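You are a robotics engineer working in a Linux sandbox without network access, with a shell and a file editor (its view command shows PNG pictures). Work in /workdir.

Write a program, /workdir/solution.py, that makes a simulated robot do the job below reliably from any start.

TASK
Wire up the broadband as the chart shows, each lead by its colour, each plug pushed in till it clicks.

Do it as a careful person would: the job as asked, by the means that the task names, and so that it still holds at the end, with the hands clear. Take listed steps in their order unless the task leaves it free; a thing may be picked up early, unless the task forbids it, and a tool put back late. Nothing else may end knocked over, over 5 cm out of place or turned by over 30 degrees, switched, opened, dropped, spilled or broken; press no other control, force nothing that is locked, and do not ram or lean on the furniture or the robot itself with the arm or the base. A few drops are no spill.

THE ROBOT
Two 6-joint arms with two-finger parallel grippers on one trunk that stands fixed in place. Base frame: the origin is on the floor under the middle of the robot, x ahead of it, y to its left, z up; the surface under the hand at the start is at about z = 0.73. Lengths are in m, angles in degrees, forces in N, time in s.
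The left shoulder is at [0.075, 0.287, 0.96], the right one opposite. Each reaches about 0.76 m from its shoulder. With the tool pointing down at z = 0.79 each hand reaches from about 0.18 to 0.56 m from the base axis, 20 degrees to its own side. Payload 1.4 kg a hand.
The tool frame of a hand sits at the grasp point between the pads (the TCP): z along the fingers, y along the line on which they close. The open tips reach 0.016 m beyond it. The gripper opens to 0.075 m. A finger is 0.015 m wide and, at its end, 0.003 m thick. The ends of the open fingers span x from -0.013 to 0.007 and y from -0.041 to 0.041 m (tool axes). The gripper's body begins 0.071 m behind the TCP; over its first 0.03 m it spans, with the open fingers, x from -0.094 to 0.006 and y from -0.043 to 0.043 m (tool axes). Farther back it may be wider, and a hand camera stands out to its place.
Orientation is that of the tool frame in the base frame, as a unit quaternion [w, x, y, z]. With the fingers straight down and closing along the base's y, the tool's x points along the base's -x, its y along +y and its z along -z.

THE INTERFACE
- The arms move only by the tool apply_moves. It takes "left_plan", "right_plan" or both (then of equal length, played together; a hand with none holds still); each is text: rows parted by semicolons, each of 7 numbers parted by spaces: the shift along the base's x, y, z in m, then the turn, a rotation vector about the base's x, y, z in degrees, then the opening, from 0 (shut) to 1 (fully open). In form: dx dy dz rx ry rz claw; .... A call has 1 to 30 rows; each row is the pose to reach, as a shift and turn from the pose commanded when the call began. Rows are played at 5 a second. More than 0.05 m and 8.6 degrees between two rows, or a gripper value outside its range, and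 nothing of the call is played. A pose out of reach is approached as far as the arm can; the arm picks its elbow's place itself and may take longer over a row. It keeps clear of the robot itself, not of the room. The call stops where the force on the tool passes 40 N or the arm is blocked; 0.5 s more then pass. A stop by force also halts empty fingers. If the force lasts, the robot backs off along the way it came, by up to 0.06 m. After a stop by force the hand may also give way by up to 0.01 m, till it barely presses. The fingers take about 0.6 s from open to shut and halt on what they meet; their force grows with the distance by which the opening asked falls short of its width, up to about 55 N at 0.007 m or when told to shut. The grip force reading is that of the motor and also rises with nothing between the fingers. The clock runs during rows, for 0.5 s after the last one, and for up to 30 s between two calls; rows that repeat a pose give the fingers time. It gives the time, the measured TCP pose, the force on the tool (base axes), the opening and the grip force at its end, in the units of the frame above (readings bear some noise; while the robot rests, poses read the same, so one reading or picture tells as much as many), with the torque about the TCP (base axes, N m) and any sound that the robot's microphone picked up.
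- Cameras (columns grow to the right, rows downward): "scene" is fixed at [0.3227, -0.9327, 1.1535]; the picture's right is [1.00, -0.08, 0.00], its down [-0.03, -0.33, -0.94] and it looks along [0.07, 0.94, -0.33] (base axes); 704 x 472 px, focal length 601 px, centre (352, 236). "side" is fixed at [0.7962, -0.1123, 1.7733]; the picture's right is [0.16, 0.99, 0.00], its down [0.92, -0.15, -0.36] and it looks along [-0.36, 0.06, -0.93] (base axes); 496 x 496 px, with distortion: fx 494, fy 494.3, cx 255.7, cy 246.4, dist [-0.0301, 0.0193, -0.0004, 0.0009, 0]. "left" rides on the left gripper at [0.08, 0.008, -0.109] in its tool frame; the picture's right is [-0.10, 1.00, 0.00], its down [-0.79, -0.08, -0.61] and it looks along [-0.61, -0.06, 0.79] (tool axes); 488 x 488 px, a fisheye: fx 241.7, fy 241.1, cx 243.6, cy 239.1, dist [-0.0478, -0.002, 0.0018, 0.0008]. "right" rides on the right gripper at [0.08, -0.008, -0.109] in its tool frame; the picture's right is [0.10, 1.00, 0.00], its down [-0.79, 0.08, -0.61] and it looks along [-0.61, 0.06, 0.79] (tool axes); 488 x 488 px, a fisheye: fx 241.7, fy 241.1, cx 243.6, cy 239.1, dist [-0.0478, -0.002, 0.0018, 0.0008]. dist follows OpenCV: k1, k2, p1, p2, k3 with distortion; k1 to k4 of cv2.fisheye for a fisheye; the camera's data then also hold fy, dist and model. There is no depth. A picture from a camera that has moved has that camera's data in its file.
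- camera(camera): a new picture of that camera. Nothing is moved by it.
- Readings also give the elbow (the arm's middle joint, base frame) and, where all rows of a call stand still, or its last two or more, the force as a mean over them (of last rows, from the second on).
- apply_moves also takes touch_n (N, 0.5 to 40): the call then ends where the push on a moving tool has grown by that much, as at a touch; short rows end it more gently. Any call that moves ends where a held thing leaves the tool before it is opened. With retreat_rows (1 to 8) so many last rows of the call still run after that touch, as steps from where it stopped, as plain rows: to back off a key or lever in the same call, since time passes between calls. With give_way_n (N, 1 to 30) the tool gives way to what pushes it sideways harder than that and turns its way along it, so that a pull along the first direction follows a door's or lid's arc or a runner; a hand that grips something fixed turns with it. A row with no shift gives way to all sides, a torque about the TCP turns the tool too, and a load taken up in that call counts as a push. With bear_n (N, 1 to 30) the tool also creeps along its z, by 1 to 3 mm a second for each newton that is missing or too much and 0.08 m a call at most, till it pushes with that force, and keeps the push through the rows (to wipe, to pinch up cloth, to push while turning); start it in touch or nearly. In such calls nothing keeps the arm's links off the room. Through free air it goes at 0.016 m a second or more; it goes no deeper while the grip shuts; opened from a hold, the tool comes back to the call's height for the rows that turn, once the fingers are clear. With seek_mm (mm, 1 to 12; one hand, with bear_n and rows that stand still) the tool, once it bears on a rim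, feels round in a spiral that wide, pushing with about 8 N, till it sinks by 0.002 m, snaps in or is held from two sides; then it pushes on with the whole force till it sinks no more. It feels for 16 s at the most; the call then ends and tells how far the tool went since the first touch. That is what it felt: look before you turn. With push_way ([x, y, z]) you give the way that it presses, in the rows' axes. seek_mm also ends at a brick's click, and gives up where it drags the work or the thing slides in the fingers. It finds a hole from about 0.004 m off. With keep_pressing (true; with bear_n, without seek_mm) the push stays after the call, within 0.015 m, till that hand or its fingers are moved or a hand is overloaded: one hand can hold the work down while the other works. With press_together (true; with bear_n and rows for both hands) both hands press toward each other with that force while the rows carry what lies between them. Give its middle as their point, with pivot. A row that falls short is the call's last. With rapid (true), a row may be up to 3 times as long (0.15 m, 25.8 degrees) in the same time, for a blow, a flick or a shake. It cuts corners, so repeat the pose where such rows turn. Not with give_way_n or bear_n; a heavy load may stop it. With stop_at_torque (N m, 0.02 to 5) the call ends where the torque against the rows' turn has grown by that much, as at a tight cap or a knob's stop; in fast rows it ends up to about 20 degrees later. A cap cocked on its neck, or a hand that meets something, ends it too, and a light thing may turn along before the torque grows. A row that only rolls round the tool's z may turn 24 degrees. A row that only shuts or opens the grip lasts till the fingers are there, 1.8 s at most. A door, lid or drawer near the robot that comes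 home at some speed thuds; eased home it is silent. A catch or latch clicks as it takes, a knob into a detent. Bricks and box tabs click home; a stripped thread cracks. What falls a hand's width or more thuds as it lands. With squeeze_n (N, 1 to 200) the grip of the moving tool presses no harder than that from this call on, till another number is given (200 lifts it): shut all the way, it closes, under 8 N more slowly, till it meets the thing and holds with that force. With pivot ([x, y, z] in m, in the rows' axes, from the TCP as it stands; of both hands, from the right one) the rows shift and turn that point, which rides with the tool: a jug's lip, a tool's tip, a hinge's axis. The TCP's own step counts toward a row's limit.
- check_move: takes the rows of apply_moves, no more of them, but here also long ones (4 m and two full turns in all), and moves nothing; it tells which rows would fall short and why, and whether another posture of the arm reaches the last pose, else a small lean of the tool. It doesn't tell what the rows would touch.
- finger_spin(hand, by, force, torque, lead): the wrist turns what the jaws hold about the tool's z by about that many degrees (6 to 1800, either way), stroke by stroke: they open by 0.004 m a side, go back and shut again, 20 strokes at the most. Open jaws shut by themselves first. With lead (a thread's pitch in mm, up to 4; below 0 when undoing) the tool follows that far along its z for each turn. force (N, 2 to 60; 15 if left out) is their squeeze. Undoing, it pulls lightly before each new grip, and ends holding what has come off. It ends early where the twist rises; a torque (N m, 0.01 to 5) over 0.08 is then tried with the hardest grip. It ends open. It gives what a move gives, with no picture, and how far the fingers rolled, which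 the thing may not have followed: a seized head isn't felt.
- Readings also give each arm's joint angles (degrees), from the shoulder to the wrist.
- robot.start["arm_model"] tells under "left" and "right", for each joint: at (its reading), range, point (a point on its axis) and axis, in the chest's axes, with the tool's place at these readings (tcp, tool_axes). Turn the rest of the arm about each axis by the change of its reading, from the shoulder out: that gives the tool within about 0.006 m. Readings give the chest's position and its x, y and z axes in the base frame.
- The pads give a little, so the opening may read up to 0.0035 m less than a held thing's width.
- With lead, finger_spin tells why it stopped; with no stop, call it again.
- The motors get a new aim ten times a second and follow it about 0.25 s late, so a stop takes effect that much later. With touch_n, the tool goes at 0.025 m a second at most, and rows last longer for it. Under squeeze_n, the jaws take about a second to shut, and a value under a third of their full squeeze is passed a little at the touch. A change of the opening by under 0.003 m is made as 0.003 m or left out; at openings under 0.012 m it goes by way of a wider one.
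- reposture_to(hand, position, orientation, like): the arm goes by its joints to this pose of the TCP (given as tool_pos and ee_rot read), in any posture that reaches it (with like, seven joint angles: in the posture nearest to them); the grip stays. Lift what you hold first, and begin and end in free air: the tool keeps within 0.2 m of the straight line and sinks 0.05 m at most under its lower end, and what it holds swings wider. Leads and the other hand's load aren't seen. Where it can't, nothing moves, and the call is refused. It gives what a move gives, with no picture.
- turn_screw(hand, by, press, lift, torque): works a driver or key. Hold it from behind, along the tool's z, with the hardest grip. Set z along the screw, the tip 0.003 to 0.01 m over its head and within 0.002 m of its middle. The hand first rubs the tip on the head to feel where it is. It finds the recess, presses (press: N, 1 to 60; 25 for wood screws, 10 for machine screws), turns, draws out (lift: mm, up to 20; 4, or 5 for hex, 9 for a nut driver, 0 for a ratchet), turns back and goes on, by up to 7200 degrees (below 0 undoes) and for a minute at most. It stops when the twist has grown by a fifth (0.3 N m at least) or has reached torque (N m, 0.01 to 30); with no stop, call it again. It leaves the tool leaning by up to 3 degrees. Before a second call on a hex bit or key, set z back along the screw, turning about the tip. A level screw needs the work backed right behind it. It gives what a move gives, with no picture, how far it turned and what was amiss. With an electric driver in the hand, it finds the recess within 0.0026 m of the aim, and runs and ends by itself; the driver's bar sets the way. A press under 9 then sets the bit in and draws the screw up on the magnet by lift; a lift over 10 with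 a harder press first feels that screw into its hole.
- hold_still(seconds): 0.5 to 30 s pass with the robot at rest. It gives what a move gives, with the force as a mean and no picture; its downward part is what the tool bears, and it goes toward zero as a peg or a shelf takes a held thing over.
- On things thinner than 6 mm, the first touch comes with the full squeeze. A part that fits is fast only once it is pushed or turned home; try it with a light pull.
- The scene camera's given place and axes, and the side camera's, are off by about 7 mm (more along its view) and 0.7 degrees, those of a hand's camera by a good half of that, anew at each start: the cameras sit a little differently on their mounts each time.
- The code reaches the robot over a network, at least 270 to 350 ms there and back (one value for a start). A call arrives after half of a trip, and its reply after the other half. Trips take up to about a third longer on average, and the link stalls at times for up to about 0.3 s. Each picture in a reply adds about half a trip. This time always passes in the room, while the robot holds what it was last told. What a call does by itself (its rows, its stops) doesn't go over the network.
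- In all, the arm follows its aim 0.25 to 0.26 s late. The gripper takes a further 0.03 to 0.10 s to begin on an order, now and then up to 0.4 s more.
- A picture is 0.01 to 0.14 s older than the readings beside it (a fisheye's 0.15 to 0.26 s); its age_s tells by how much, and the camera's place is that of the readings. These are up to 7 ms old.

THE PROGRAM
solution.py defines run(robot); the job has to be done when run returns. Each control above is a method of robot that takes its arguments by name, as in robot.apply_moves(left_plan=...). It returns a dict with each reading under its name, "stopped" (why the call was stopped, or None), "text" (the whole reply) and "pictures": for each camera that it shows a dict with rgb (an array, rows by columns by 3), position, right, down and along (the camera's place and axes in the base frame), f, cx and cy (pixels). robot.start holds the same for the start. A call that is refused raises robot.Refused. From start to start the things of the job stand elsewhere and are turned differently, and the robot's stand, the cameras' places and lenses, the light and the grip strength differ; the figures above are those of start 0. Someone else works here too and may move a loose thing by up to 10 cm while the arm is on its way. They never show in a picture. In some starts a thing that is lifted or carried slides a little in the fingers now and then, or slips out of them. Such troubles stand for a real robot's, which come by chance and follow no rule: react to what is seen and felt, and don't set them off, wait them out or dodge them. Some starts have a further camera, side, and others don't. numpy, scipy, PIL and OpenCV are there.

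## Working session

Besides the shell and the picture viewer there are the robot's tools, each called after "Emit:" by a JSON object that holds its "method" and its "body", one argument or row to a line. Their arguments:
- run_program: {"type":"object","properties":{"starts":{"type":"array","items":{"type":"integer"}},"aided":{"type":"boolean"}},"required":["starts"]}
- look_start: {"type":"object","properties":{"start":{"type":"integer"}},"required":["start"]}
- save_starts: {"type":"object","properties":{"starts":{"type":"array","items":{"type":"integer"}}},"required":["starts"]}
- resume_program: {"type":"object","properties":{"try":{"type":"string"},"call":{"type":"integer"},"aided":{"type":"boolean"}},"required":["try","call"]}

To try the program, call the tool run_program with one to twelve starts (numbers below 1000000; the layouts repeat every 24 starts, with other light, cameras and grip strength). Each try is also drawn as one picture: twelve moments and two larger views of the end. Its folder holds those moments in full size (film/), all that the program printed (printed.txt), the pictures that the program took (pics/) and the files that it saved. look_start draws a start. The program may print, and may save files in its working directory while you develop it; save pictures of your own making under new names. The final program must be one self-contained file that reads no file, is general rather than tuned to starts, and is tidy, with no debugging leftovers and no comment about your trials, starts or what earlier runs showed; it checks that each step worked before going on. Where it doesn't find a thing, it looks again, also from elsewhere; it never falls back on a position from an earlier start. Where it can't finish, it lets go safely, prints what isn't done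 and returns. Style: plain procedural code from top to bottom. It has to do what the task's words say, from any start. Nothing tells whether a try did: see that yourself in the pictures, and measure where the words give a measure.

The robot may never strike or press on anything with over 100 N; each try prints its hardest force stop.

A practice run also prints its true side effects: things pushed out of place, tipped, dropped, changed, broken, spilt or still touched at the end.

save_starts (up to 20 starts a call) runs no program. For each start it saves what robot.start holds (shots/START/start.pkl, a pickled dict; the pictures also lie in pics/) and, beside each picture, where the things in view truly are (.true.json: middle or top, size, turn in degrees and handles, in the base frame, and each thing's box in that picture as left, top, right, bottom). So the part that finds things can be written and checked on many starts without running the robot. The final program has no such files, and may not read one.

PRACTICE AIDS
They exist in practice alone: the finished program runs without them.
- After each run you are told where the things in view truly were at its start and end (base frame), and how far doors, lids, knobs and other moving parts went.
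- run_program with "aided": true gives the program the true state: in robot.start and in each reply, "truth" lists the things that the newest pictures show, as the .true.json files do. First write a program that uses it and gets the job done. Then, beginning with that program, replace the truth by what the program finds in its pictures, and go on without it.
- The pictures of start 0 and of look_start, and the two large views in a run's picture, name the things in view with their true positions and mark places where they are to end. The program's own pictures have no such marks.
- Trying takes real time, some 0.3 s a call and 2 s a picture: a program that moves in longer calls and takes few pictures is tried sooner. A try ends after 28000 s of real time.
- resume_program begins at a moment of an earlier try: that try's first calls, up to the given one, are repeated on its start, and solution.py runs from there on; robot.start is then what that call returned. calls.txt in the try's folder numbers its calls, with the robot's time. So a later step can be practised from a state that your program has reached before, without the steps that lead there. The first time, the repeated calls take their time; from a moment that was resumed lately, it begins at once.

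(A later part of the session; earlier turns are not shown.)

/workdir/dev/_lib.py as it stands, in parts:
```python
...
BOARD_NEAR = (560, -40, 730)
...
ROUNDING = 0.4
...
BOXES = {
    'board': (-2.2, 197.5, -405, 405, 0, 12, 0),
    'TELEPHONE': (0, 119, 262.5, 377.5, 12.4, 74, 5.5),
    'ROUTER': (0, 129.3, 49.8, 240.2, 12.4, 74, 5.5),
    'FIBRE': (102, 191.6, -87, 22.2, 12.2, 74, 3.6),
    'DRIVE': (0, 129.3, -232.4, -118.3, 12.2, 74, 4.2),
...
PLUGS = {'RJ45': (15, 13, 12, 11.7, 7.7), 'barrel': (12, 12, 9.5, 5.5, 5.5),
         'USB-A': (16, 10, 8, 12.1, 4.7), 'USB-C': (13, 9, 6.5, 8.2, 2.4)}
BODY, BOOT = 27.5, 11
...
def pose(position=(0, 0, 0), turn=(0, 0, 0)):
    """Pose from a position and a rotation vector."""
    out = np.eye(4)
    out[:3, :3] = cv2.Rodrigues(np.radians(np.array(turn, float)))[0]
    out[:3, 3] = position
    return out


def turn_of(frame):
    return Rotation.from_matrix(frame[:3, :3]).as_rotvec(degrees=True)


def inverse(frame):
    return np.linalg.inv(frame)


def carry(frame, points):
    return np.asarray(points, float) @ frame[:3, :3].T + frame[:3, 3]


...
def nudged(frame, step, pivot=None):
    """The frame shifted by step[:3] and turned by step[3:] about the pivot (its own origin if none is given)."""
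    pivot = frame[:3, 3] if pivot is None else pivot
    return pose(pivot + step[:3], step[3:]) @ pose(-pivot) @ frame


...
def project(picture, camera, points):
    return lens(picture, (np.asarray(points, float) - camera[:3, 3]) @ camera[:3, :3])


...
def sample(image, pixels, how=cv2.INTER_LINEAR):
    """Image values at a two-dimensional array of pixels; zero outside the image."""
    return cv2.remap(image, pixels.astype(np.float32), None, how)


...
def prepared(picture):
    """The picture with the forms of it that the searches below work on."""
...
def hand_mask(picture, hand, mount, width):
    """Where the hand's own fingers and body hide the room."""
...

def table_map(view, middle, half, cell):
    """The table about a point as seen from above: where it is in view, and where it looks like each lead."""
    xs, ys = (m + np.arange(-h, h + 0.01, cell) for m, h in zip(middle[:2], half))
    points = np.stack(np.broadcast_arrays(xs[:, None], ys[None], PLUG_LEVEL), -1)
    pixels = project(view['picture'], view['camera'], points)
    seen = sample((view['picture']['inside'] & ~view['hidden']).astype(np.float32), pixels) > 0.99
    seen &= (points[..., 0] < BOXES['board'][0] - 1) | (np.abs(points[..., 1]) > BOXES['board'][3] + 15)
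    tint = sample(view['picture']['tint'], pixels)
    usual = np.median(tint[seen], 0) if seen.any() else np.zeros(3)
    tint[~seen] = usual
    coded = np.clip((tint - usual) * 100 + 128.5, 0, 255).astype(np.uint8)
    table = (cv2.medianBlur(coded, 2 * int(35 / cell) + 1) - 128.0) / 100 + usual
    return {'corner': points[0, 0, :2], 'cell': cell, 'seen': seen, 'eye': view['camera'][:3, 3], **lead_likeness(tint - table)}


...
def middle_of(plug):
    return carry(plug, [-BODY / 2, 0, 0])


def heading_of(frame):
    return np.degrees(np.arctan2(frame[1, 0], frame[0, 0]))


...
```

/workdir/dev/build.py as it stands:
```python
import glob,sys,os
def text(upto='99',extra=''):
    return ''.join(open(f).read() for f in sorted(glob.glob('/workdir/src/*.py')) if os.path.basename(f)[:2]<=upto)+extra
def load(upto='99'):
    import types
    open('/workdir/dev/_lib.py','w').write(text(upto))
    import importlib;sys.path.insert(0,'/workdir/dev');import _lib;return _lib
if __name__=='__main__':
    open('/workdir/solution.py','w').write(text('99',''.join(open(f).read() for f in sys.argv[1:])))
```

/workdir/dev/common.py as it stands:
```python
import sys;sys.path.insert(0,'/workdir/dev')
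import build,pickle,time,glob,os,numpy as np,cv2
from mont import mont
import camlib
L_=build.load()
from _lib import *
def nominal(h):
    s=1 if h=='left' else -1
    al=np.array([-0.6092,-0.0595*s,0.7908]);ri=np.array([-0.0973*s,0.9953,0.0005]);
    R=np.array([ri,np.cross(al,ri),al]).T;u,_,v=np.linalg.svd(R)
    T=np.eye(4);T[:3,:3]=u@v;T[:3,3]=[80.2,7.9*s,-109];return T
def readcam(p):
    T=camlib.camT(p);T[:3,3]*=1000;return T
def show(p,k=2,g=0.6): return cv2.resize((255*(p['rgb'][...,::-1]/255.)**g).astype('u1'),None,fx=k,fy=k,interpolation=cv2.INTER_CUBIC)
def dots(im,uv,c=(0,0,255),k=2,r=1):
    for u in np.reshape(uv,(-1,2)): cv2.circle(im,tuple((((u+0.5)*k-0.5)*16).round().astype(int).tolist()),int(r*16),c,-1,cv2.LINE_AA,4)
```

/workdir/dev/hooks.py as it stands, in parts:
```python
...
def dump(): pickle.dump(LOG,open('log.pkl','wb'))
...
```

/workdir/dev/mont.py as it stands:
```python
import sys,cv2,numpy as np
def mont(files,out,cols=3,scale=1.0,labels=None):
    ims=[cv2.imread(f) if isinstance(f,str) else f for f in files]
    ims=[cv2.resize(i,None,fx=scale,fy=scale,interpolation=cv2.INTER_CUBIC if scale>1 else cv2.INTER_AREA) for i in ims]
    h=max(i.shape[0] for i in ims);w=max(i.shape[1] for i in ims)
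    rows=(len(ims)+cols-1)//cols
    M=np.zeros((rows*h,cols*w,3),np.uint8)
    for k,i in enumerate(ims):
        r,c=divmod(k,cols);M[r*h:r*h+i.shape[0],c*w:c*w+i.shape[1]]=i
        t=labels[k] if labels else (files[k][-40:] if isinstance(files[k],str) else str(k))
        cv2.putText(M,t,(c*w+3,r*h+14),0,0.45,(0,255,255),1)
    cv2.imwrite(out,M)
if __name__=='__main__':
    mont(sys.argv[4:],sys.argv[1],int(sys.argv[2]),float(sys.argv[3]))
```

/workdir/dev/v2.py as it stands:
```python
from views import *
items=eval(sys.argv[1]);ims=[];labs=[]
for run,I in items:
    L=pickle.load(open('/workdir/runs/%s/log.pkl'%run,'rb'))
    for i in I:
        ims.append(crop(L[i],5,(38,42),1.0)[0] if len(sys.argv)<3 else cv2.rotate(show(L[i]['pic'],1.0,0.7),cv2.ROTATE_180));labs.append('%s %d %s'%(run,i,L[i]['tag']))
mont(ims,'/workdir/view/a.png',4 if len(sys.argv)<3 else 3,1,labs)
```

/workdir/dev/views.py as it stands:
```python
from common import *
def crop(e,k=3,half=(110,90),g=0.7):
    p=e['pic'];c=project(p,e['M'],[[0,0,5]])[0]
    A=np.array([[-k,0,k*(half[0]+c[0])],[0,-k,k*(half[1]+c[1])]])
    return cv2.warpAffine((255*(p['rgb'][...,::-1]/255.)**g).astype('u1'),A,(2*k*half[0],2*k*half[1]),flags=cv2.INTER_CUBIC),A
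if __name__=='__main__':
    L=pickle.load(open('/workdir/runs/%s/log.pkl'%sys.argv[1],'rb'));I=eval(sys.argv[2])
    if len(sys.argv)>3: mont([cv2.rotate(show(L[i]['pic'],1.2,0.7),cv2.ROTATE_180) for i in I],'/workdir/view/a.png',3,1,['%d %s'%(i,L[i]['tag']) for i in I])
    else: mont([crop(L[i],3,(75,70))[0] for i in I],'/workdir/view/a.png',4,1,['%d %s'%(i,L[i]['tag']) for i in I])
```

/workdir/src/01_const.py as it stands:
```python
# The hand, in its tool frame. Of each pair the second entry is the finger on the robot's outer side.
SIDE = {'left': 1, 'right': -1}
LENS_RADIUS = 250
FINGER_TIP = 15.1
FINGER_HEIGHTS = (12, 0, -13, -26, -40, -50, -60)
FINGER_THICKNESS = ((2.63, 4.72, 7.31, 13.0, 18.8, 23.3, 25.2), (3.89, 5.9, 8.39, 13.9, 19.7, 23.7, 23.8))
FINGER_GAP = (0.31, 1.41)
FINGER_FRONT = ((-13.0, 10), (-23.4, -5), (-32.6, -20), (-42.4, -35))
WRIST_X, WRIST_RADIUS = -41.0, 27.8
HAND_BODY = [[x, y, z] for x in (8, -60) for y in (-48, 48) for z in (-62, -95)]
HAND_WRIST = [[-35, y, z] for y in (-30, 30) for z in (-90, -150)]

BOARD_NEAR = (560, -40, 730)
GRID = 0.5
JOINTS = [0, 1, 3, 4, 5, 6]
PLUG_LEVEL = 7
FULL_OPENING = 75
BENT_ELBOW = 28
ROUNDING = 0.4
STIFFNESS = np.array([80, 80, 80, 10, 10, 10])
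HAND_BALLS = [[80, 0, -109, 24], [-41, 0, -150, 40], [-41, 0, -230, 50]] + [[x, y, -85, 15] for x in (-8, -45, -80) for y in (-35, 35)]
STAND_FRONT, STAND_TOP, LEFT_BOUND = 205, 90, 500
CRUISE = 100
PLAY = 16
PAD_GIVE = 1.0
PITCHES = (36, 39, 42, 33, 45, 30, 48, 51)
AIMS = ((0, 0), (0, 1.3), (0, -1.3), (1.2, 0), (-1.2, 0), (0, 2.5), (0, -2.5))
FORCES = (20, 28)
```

```bash
cd /workdir/dev && python v2.py "[('015_start2',[38,102,114])]" full; cat ../src/20_hand.py | head -75
```

```text
# ---------------------------------------------------------------- the hand in its own camera

def finger_outline(hand, width, side):
    """One finger's outer and inner outline, as its hand's camera sees them, in the tool frame."""
    thickness, gap = FINGER_THICKNESS[side == SIDE[hand]], FINGER_GAP[side == SIDE[hand]]
    outer = np.array([[7.1, side * (width / 2 + t), z] for t, z in zip(thickness, FINGER_HEIGHTS)])
    inner = np.array([[x, side * (width / 2 + gap), z] for x, z in FINGER_FRONT])
    return outer, inner


def hand_edges(hand, width, mount):
    """Points and tangents on the outlines of the fingers and the wrist, the dark side to the tangent's right."""
    points, tangents = [], []
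    for side in (1, -1):
        outer, inner = finger_outline(hand, width, side)
        for line, sense in [(outer, side)] + [(inner, -side)] * (width > 40):
            for a, b in zip(line[:-1], line[1:]):
                points += [a + part * (b - a) for part in (0.15, 0.38, 0.62, 0.85)]
                tangents += [unit(b - a) * sense] * 4
        points.append([7.0, side * (width / 2 + 0.8), FINGER_TIP])
        tangents.append([0, 1, 0])
        offset = mount[:2, 3] - [WRIST_X, 0.24 * SIDE[hand]]
        angle = np.arctan2(offset[1], offset[0]) + side * np.arccos(WRIST_RADIUS / np.linalg.norm(offset))
        for z in np.linspace(-100, -122, 6):
            points.append([*(mount[:2, 3] - offset + WRIST_RADIUS * np.array([np.cos(angle), np.sin(angle)])), z])
            tangents.append([0, 0, -side])
    return np.array(points, float), np.array(tangents, float)


def fit_mount(hand, nominal, shots):
    """The camera's true pose in the tool frame from (picture, opening) pairs, and the share of edges that fit."""
    best = (nominal, 0.0)
    smooth = [blurred(picture['grey'], 0.7) for picture, _ in shots]
    for guess in [(0, 0, 0), (5, 0, 5), (-5, 0, -5), (5, 0, -5), (-5, 0, 5)]:
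        step = np.array([*guess, 0, 0, 0], float)
        for reach in (14, 10, 6, 4, 2, 2):
            mount, found = nudged(nominal, step), []
            for (picture, width), image in zip(shots, smooth):
                points, tangents = hand_edges(hand, width, mount)
                pixels, normals, strength = find_edges(picture, mount, points, tangents, reach, image, True)
                keep = strength > 0.8
                found.append((points[keep], pixels[keep], normals[keep]))
            points, pixels, normals = (np.concatenate(part) for part in zip(*found))

            def misfit(values):
                return ((project(shots[0][0], nudged(nominal, values), points) - pixels) * normals).sum(1) / 0.5

            step, _ = solve(misfit, step, [4, 4, 4, 0.3, 0.3, 0.3], 0.4 * reach, 4)
        share = np.sum(np.abs(misfit(step)) < 1) / sum(len(hand_edges(hand, w, mount)[0]) for _, w in shots)
        if share > best[1]:
            best = (nudged(nominal, step), share)
    return best


def hand_mask(picture, hand, mount, width):
    """Where the hand's own fingers and body hide the room."""
    mask = np.zeros(picture['grey'].shape, np.uint8)
    shapes = [HAND_BODY, HAND_WRIST]
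    for side in (1, -1):
        outer, inner = finger_outline(hand, width, side)
        tip = [[x, side * (width / 2 + y), FINGER_TIP] for x in (7, -8) for y in (0, 2.5)]
        sections = [tip] + [[[x, y, z] for x in (a[0], -13 + 0.65 * (z - 10)) for y in (a[1], inner[0, 1])]
                            for a in [*outer, outer[-1] - [0, 0, 12]] for z in [a[2]]]
        shapes += [a + b for a, b in zip(sections[:-1], sections[1:])]
    for shape in shapes:
        corners = np.round(project(picture, mount, shape) * 16).astype(np.int32)
        cv2.fillConvexPoly(mask, cv2.convexHull(corners), 1, shift=4)
    return mask > 0
```

View /workdir/view/a.png

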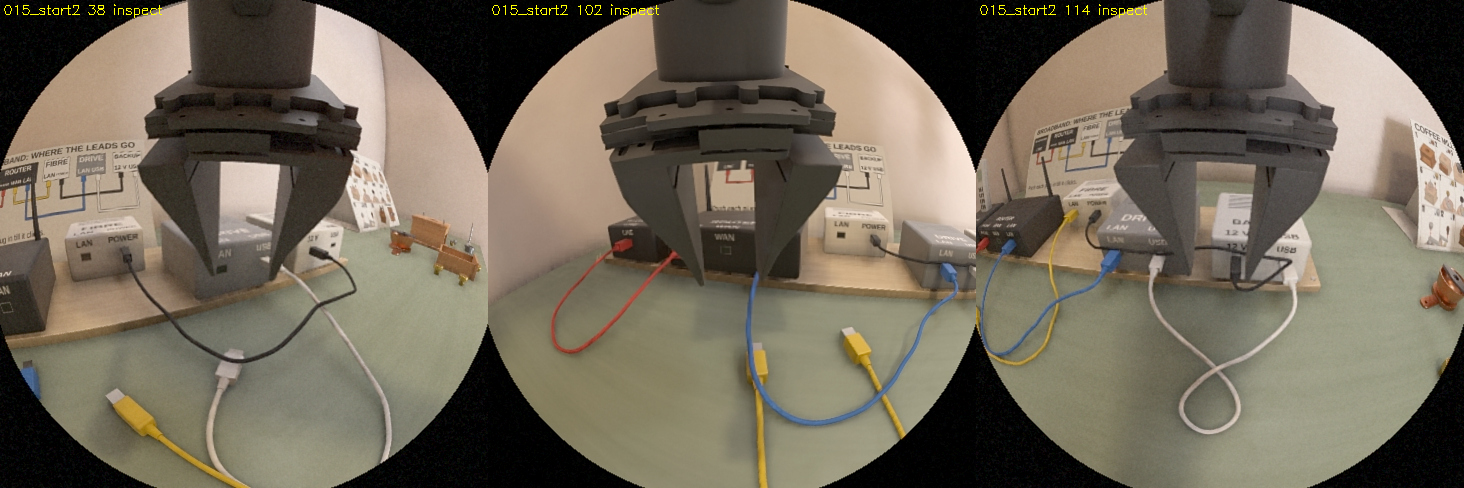

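```bash
cd /workdir/dev && cat > hd2.py <<'E'
from common import *
def truth_plug(e,colour,kind,near):
    b=np.array(BOARD_NEAR[:2])+e['state']['errors'][:2]
    B=pose((round((b[0]-11.3)/50)*50+11.3,round((b[1]-20)/50)*50+20,730))
    T=[t for t in e.get('truth') or [] if t['name']==colour+' plug']
    if not T: return None
    t=min(T,key=lambda t:np.linalg.norm(carry(inverse(B),np.array(t['centre'])*1000)-middle_of(near)))
    yaw=(t['yaw']+90-heading_of(near)+90)%180-90+heading_of(near)
    p=pose(carry(inverse(B),np.array(t['centre'])*1000),(0,0,yaw))@pose(turn=(0,90-t['tilt'],0))@pose((-(PLUGS[kind][2]-BODY-BOOT)/2,0,0))
    return p if np.linalg.norm(middle_of(p)-middle_of(near))<25 else None
def items(runs):
    for run in runs:
        L=pickle.load(open(run+'/log.pkl','rb'))
        for i,e in enumerate(L):
            if 'fitted' in e:
                t=e['T']@inverse(e['M']);tp=truth_plug(e,e['colour'],e['kind'],t@e['held'])
                if tp is None: continue
                h=inverse(t)@tp;a=inverse(e['held'])@h
                true=e['held']@pose((a[0,3],0,a[2,3]),(0,turn_of(a)[1],0))
                yield dict(name='%s#%d'%(run.split('/')[-1],i),tag=e['tag'],pic=e['pic'],M=e['M'],T=e['T'],kind=e['kind'],colour=e['colour'],true=true,held=e['held'],h=e['h'],w=e['w'],socket=e['socket'])
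if __name__=='__main__':
    D=list(items(sorted(sum([glob.glob('/workdir/runs/'+a) for a in sys.argv[1:]],[]))));pickle.dump(D,open('HD.pkl','wb'));print(len(D))
E
python hd2.py '015_*' && python - <<'E'
from common import *
np.set_printoptions(precision=2,suppress=True,linewidth=200)
D=pickle.load(open('HD.pkl','rb'));R={}
for d in D:
    p=prepared(d['pic']);w,h=PLUGS[d['kind']][:2]
    def med(T,pts): return np.median(sample(p['tint'],project(p,T,pts)[None])[0],0)
    c=d['T'][:3,3];g=np.array([[x,y,0] for x in np.linspace(min(c[0],-100),min(c[0]+90,-15),8) for y in c[1]+np.linspace(-90,90,12)])
    tab=med(d['T'],g)
    top=med(d['M'],carry(d['true'],[[x,y,h/2] for x in (-20,-14,-8) for y in (-3,0,3)]))-tab
    rear=med(d['M'],carry(d['true'],[[-BODY,y*(w/2-1.5),z] for z in (-2,0,2) for y in (-1,1)]))-tab
    wood=med(d['T'],[[-2.2,c[1]+y,6] for y in np.linspace(-100,100,21)])-tab
    R.setdefault(d['colour'],[]).append(np.r_[top,rear]);R.setdefault('wood',[]).append(np.r_[wood,tab])
for k,v in R.items(): print(k,len(v));print(np.percentile(v,[3,25,50,75,97],axis=0))
E
```

```text
110
white 29
[[-0.21  0.06 -0.14 -0.47  0.05 -0.14]
 [ 0.1   0.08 -0.13 -0.02  0.07 -0.1 ]
 [ 0.32  0.1  -0.11  0.08  0.08 -0.06]
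 [ 0.51  0.12 -0.08  0.37  0.12 -0.  ]
 [ 1.12  0.15 -0.02  0.85  0.14  0.07]]
wood 110
[[-2.54  0.   -0.01  2.54  0.    0.  ]
 [-0.42  0.17  0.07  4.3   0.    0.15]
 [-0.25  0.2   0.13  4.41  0.01  0.18]
 [-0.08  0.21  0.18  4.54  0.02  0.2 ]
 [ 1.05  0.25  0.3   4.69  0.05  0.24]]
black 16
[[-0.56  0.08 -0.14 -1.31  0.06 -0.12]
 [-0.45  0.1  -0.1  -1.15  0.09 -0.08]
 [-0.4   0.11 -0.06 -1.    0.11 -0.02]
 [-0.31  0.13 -0.03 -0.92  0.14  0.06]
 [ 1.33  0.15  0.07  0.34  0.21  0.11]]
blue 22
[[-0.55 -0.14 -0.54 -0.75 -0.38 -0.59]
 [-0.46 -0.05 -0.43 -0.71 -0.35 -0.52]
 [-0.29 -0.03 -0.38 -0.67 -0.3  -0.45]
 [-0.25 -0.02 -0.34 -0.61 -0.24 -0.42]
 [ 1.55  0.06 -0.15  1.25 -0.21 -0.38]]
red 16
[[-0.6   0.53 -0.11 -1.05  0.81 -0.07]
 [-0.49  0.61 -0.06 -0.95  0.91  0.01]
 [-0.46  0.66 -0.04 -0.82  0.94  0.05]
 [-0.35  0.71 -0.02 -0.76  0.98  0.07]
 [-0.24  0.77  0.01 -0.52  1.    0.11]]
yellow 27
[[-0.63 -0.26 -0.52 -0.73  0.21  0.68]
 [-0.44  0.1   0.01 -0.48  0.24  0.89]
 [-0.12  0.24  0.37 -0.39  0.26  0.97]
 [ 0.01  0.28  0.48 -0.32  0.28  1.03]
 [ 1.93  0.31  0.76  1.57  0.35  1.13]]
```

```bash
cd /workdir && cat > src/55_held.py <<'E'


# ---------------------------------------------------------------- a plug seen from behind

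def ground_likeness(view, tint):
    """How much tints look like the table or the board in this view, in light or shade."""
    points = np.stack(np.broadcast_arrays(np.linspace(-150, -15, 15)[:, None], view['camera'][1, 3] + np.linspace(-120, 120, 15), 0), -1)
    pixels = project(view['picture'], view['camera'], points)
    table = np.median(sample(view['picture']['tint'], pixels)[in_view(view, pixels)], 0)
    change = (tint - table)[..., 1:]
    nearest = np.clip(change @ WOOD_TINT / (WOOD_TINT @ WOOD_TINT), 0, 1.3)[..., None] * WOOD_TINT
    return np.exp(-np.square((change - nearest) / (0.08, 0.11)).sum(-1))


def cross_edges(view, kind, plug):
    """Seen from behind, a plug's cross edges lie at angles about its y axis through the camera. Gives the camera's
    place in the plug's frame, angles, and at each how plain an edge is and how much ground shows, both for a strip
    over the middle and for one beside the boot."""
    width, height = PLUGS[kind][:2]
    camera = inverse(plug) @ view['camera']
    eye = camera[:3, 3]
    corners = np.array([[-BODY, height / 2], [0, height / 2 + 1]]) - eye[::2]
    rear, front = np.arctan2(corners[:, 1], corners[:, 0])
    angles = np.arange(rear - 0.3, front + 0.2, 0.0008)
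    reach = np.interp(angles, [rear, max(front, rear + 0.01)], np.linalg.norm(corners, axis=1))
    plainness, ground = [], []
    for across in (np.linspace(-1, 1, 9) * (width / 2 - 2.5), np.outer([-1, 1], np.linspace(3.9, width / 2 - 1.2, 4)).ravel()):
        pixels = project(view['picture'], camera, np.stack(np.broadcast_arrays(
            (eye[0] + reach * np.cos(angles))[:, None], across, (eye[2] + reach * np.sin(angles))[:, None]), -1))
        strip = np.sqrt(np.abs(sample(view['picture']['colour'], pixels, cv2.INTER_CUBIC)) + 5)
        steps = np.gradient(gaussian_filter1d(strip, 4, axis=0), axis=0) * 10
        step = (np.median(steps, 1) + steps.mean(1)) / 2
        plainness.append(np.log1p(np.sqrt(step.mean(1) ** 2 + 4 * step.var(1)) / 0.15))
        ground.append(ground_likeness(view, sample(view['picture']['tint'], pixels).mean(1)))
    return eye, angles, plainness, ground


def fit_from_behind(view, kind, plug, steps, spread):
    """The likeliest of the given steps (ahead, up, nose down) of a plug about its middle, and how well it fits."""
    width, height, length, _, nose_height = PLUGS[kind]
    eye, angles, (middle, sides), (middle_ground, sides_ground) = cross_edges(view, kind, plug)
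    ahead, up, turn = steps.T[..., None] * [[[1]], [[1]], [[np.pi / 180]]]

    def angle_of(x, z):
        x = np.array(x, float) + BODY / 2
        return np.arctan2(up - x * np.sin(turn) + z * np.cos(turn) - eye[2], ahead - BODY / 2 + x * np.cos(turn) + z * np.sin(turn) - eye[0])

    def between(low, high, values):
        return np.interp(np.linspace(low, high, 12), angles, values)

    top = height / 2 - ROUNDING
    nose, front, rear, bottom = angle_of([length, -ROUNDING, ROUNDING - BODY, ROUNDING - BODY], np.array([nose_height / 2, top, top, -top])).T
    shown, highest = np.clip((front - rear) / 0.02, 0, 1), np.maximum(front, rear)
    score = (np.interp(highest, angles, middle) + np.interp(bottom, angles, sides) + shown * (np.interp(rear, angles, middle) - 0.7)
             + 0.5 * np.clip((nose - highest) / 0.012, 0, 1) * (np.interp(nose, angles, middle) - 1.2))
    for low, high, plainness, weight in ((rear, front, middle, np.clip((front - rear) / 0.02 - 1, 0, 1)), (bottom, rear, sides, 0.6)):
        inside = between(low + 0.014, high - 0.014, plainness)
        score -= weight * (inside.max(0) + inside.mean(0) - 1) / 2
    score += GW[0] * (between(highest, highest + 0.03, middle_ground) - GW[1] * between(highest - 0.04, highest, middle_ground)).mean(0)
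    score += GW[2] * (between(bottom - 0.03, bottom, sides_ground) - between(bottom, bottom + 0.03, sides_ground)).mean(0)
    best = np.argmax(score - GW[3] * np.log1p(np.square(steps / spread).sum(1)) - GW[4] * np.square(steps[:, 0] / spread[0]))
    return plug @ nudged(np.eye(4), np.array([steps[best, 0], 0, steps[best, 1], 0, steps[best, 2], 0]), np.array([-BODY / 2, 0, 0])), score[best]


GW = [1.5, 2, 1, 0.6, 0.15]


def fit_held(view, kind, plug, spread=(2, 1, 2)):
    """Where a plug sits between the fingers, from where it was thought to sit, and how well that fits."""
    grid = np.stack(np.meshgrid(np.arange(-4, 4.1, 1), np.arange(-6, 6.1, 0.2), np.arange(-30, 30.1, 1)), -1)
    return fit_from_behind(view, kind, plug, grid.reshape(-1, 3), spread)
E
python - <<'E'
import re
p='/workdir/src/50_plugs.py';s=open(p).read()
s=s.replace("""def table_map(view, middle, half, cell):""","""def in_view(view, pixels):
    return sample((view['picture']['inside'] & ~view['hidden']).astype(np.float32), pixels) > 0.99


def table_map(view, middle, half, cell):""")
s=s.replace("""    seen = sample((view['picture']['inside'] & ~view['hidden']).astype(np.float32), pixels) > 0.99
    seen &= (points[..., 0] < BOXES['board'][0] - 1) | (np.abs(points[..., 1]) > BOXES['board'][3] + 15)""","""    seen = in_view(view, pixels) & ((points[..., 0] < BOXES['board'][0] - 1) | (np.abs(points[..., 1]) > BOXES['board'][3] + 15))""")
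open(p,'w').write(s)
open('/workdir/src/01_const.py','a').write("WOOD_TINT = np.array([0.2, 0.15])\n")
E
cat > dev/t_h3.py <<'E'
from common import *
import _lib
np.set_printoptions(precision=1,suppress=True,linewidth=200)
D=pickle.load(open('HD.pkl','rb'));rng=np.random.default_rng(0)
for d in D:
    p=prepared(d['pic']);d['view']=dict(picture=p,camera=d['T'],hidden=hand_mask(p,d['h'],d['M'],d['w']))
    t=d['T']@inverse(d['M']);d['tp']=t@d['true']
    d['pr']=[d['tp']@nudged(np.eye(4),rng.normal(size=6)*s,np.array([-BODY/2-4,0,0])) for s in ([1.5,0,.7,0,.7,0],[2,0,2,0,10,0])]
for gw in eval(sys.argv[1]):
    _lib.GW[:]=gw;E=[]
    for d in D:
        e=[]
        for pr in d['pr']:
            f,sc=fit_held(d['view'],d['kind'],pr);a=inverse(d['tp'])@f
            e+=[carry(a,[PLUGS[d['kind']][2],0,0])[2],turn_of(a)[1],sc]
        E.append(e)
    E=np.array(E);bad=(np.abs(E[:,[0,3]])>2)|(np.abs(E[:,[1,4]])>7)
    print(gw,'bad',bad.sum(0),'of',len(D),'mad z,th',np.median(np.abs(E),0)[[0,1,3,4]])
    if len(sys.argv)>2:
        for d,e,b in zip(D,E,bad):
            if b.any(): print('  ',d['name'],d['tag'],d['colour'],d['kind'],e)
E
cd dev; time python t_h3.py "[[0,0,0,.4,0],[1.5,2,1,.6,.15],[1.5,2,1,1,.15],[3,1.5,2,.6,.15],[1.5,2,0,.6,.15]]"
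```

```text
[0, 0, 0, 0.4, 0] bad [ 4 34] of 110 mad z,th [0.5 0.6 1.  1. ]
[1.5, 2, 1, 0.6, 0.15] bad [ 2 33] of 110 mad z,th [0.5 0.6 1.2 1.3]
[1.5, 2, 1, 1, 0.15] bad [ 0 48] of 110 mad z,th [0.5 0.6 1.3 2.3]
[3, 1.5, 2, 0.6, 0.15] bad [ 4 30] of 110 mad z,th [0.5 0.7 1.1 1.1]
[1.5, 2, 0, 0.6, 0.15] bad [ 2 33] of 110 mad z,th [0.5 0.6 1.2 1.3]
real	0m40.062s
user	0m37.180s
sys	0m3.075s
```

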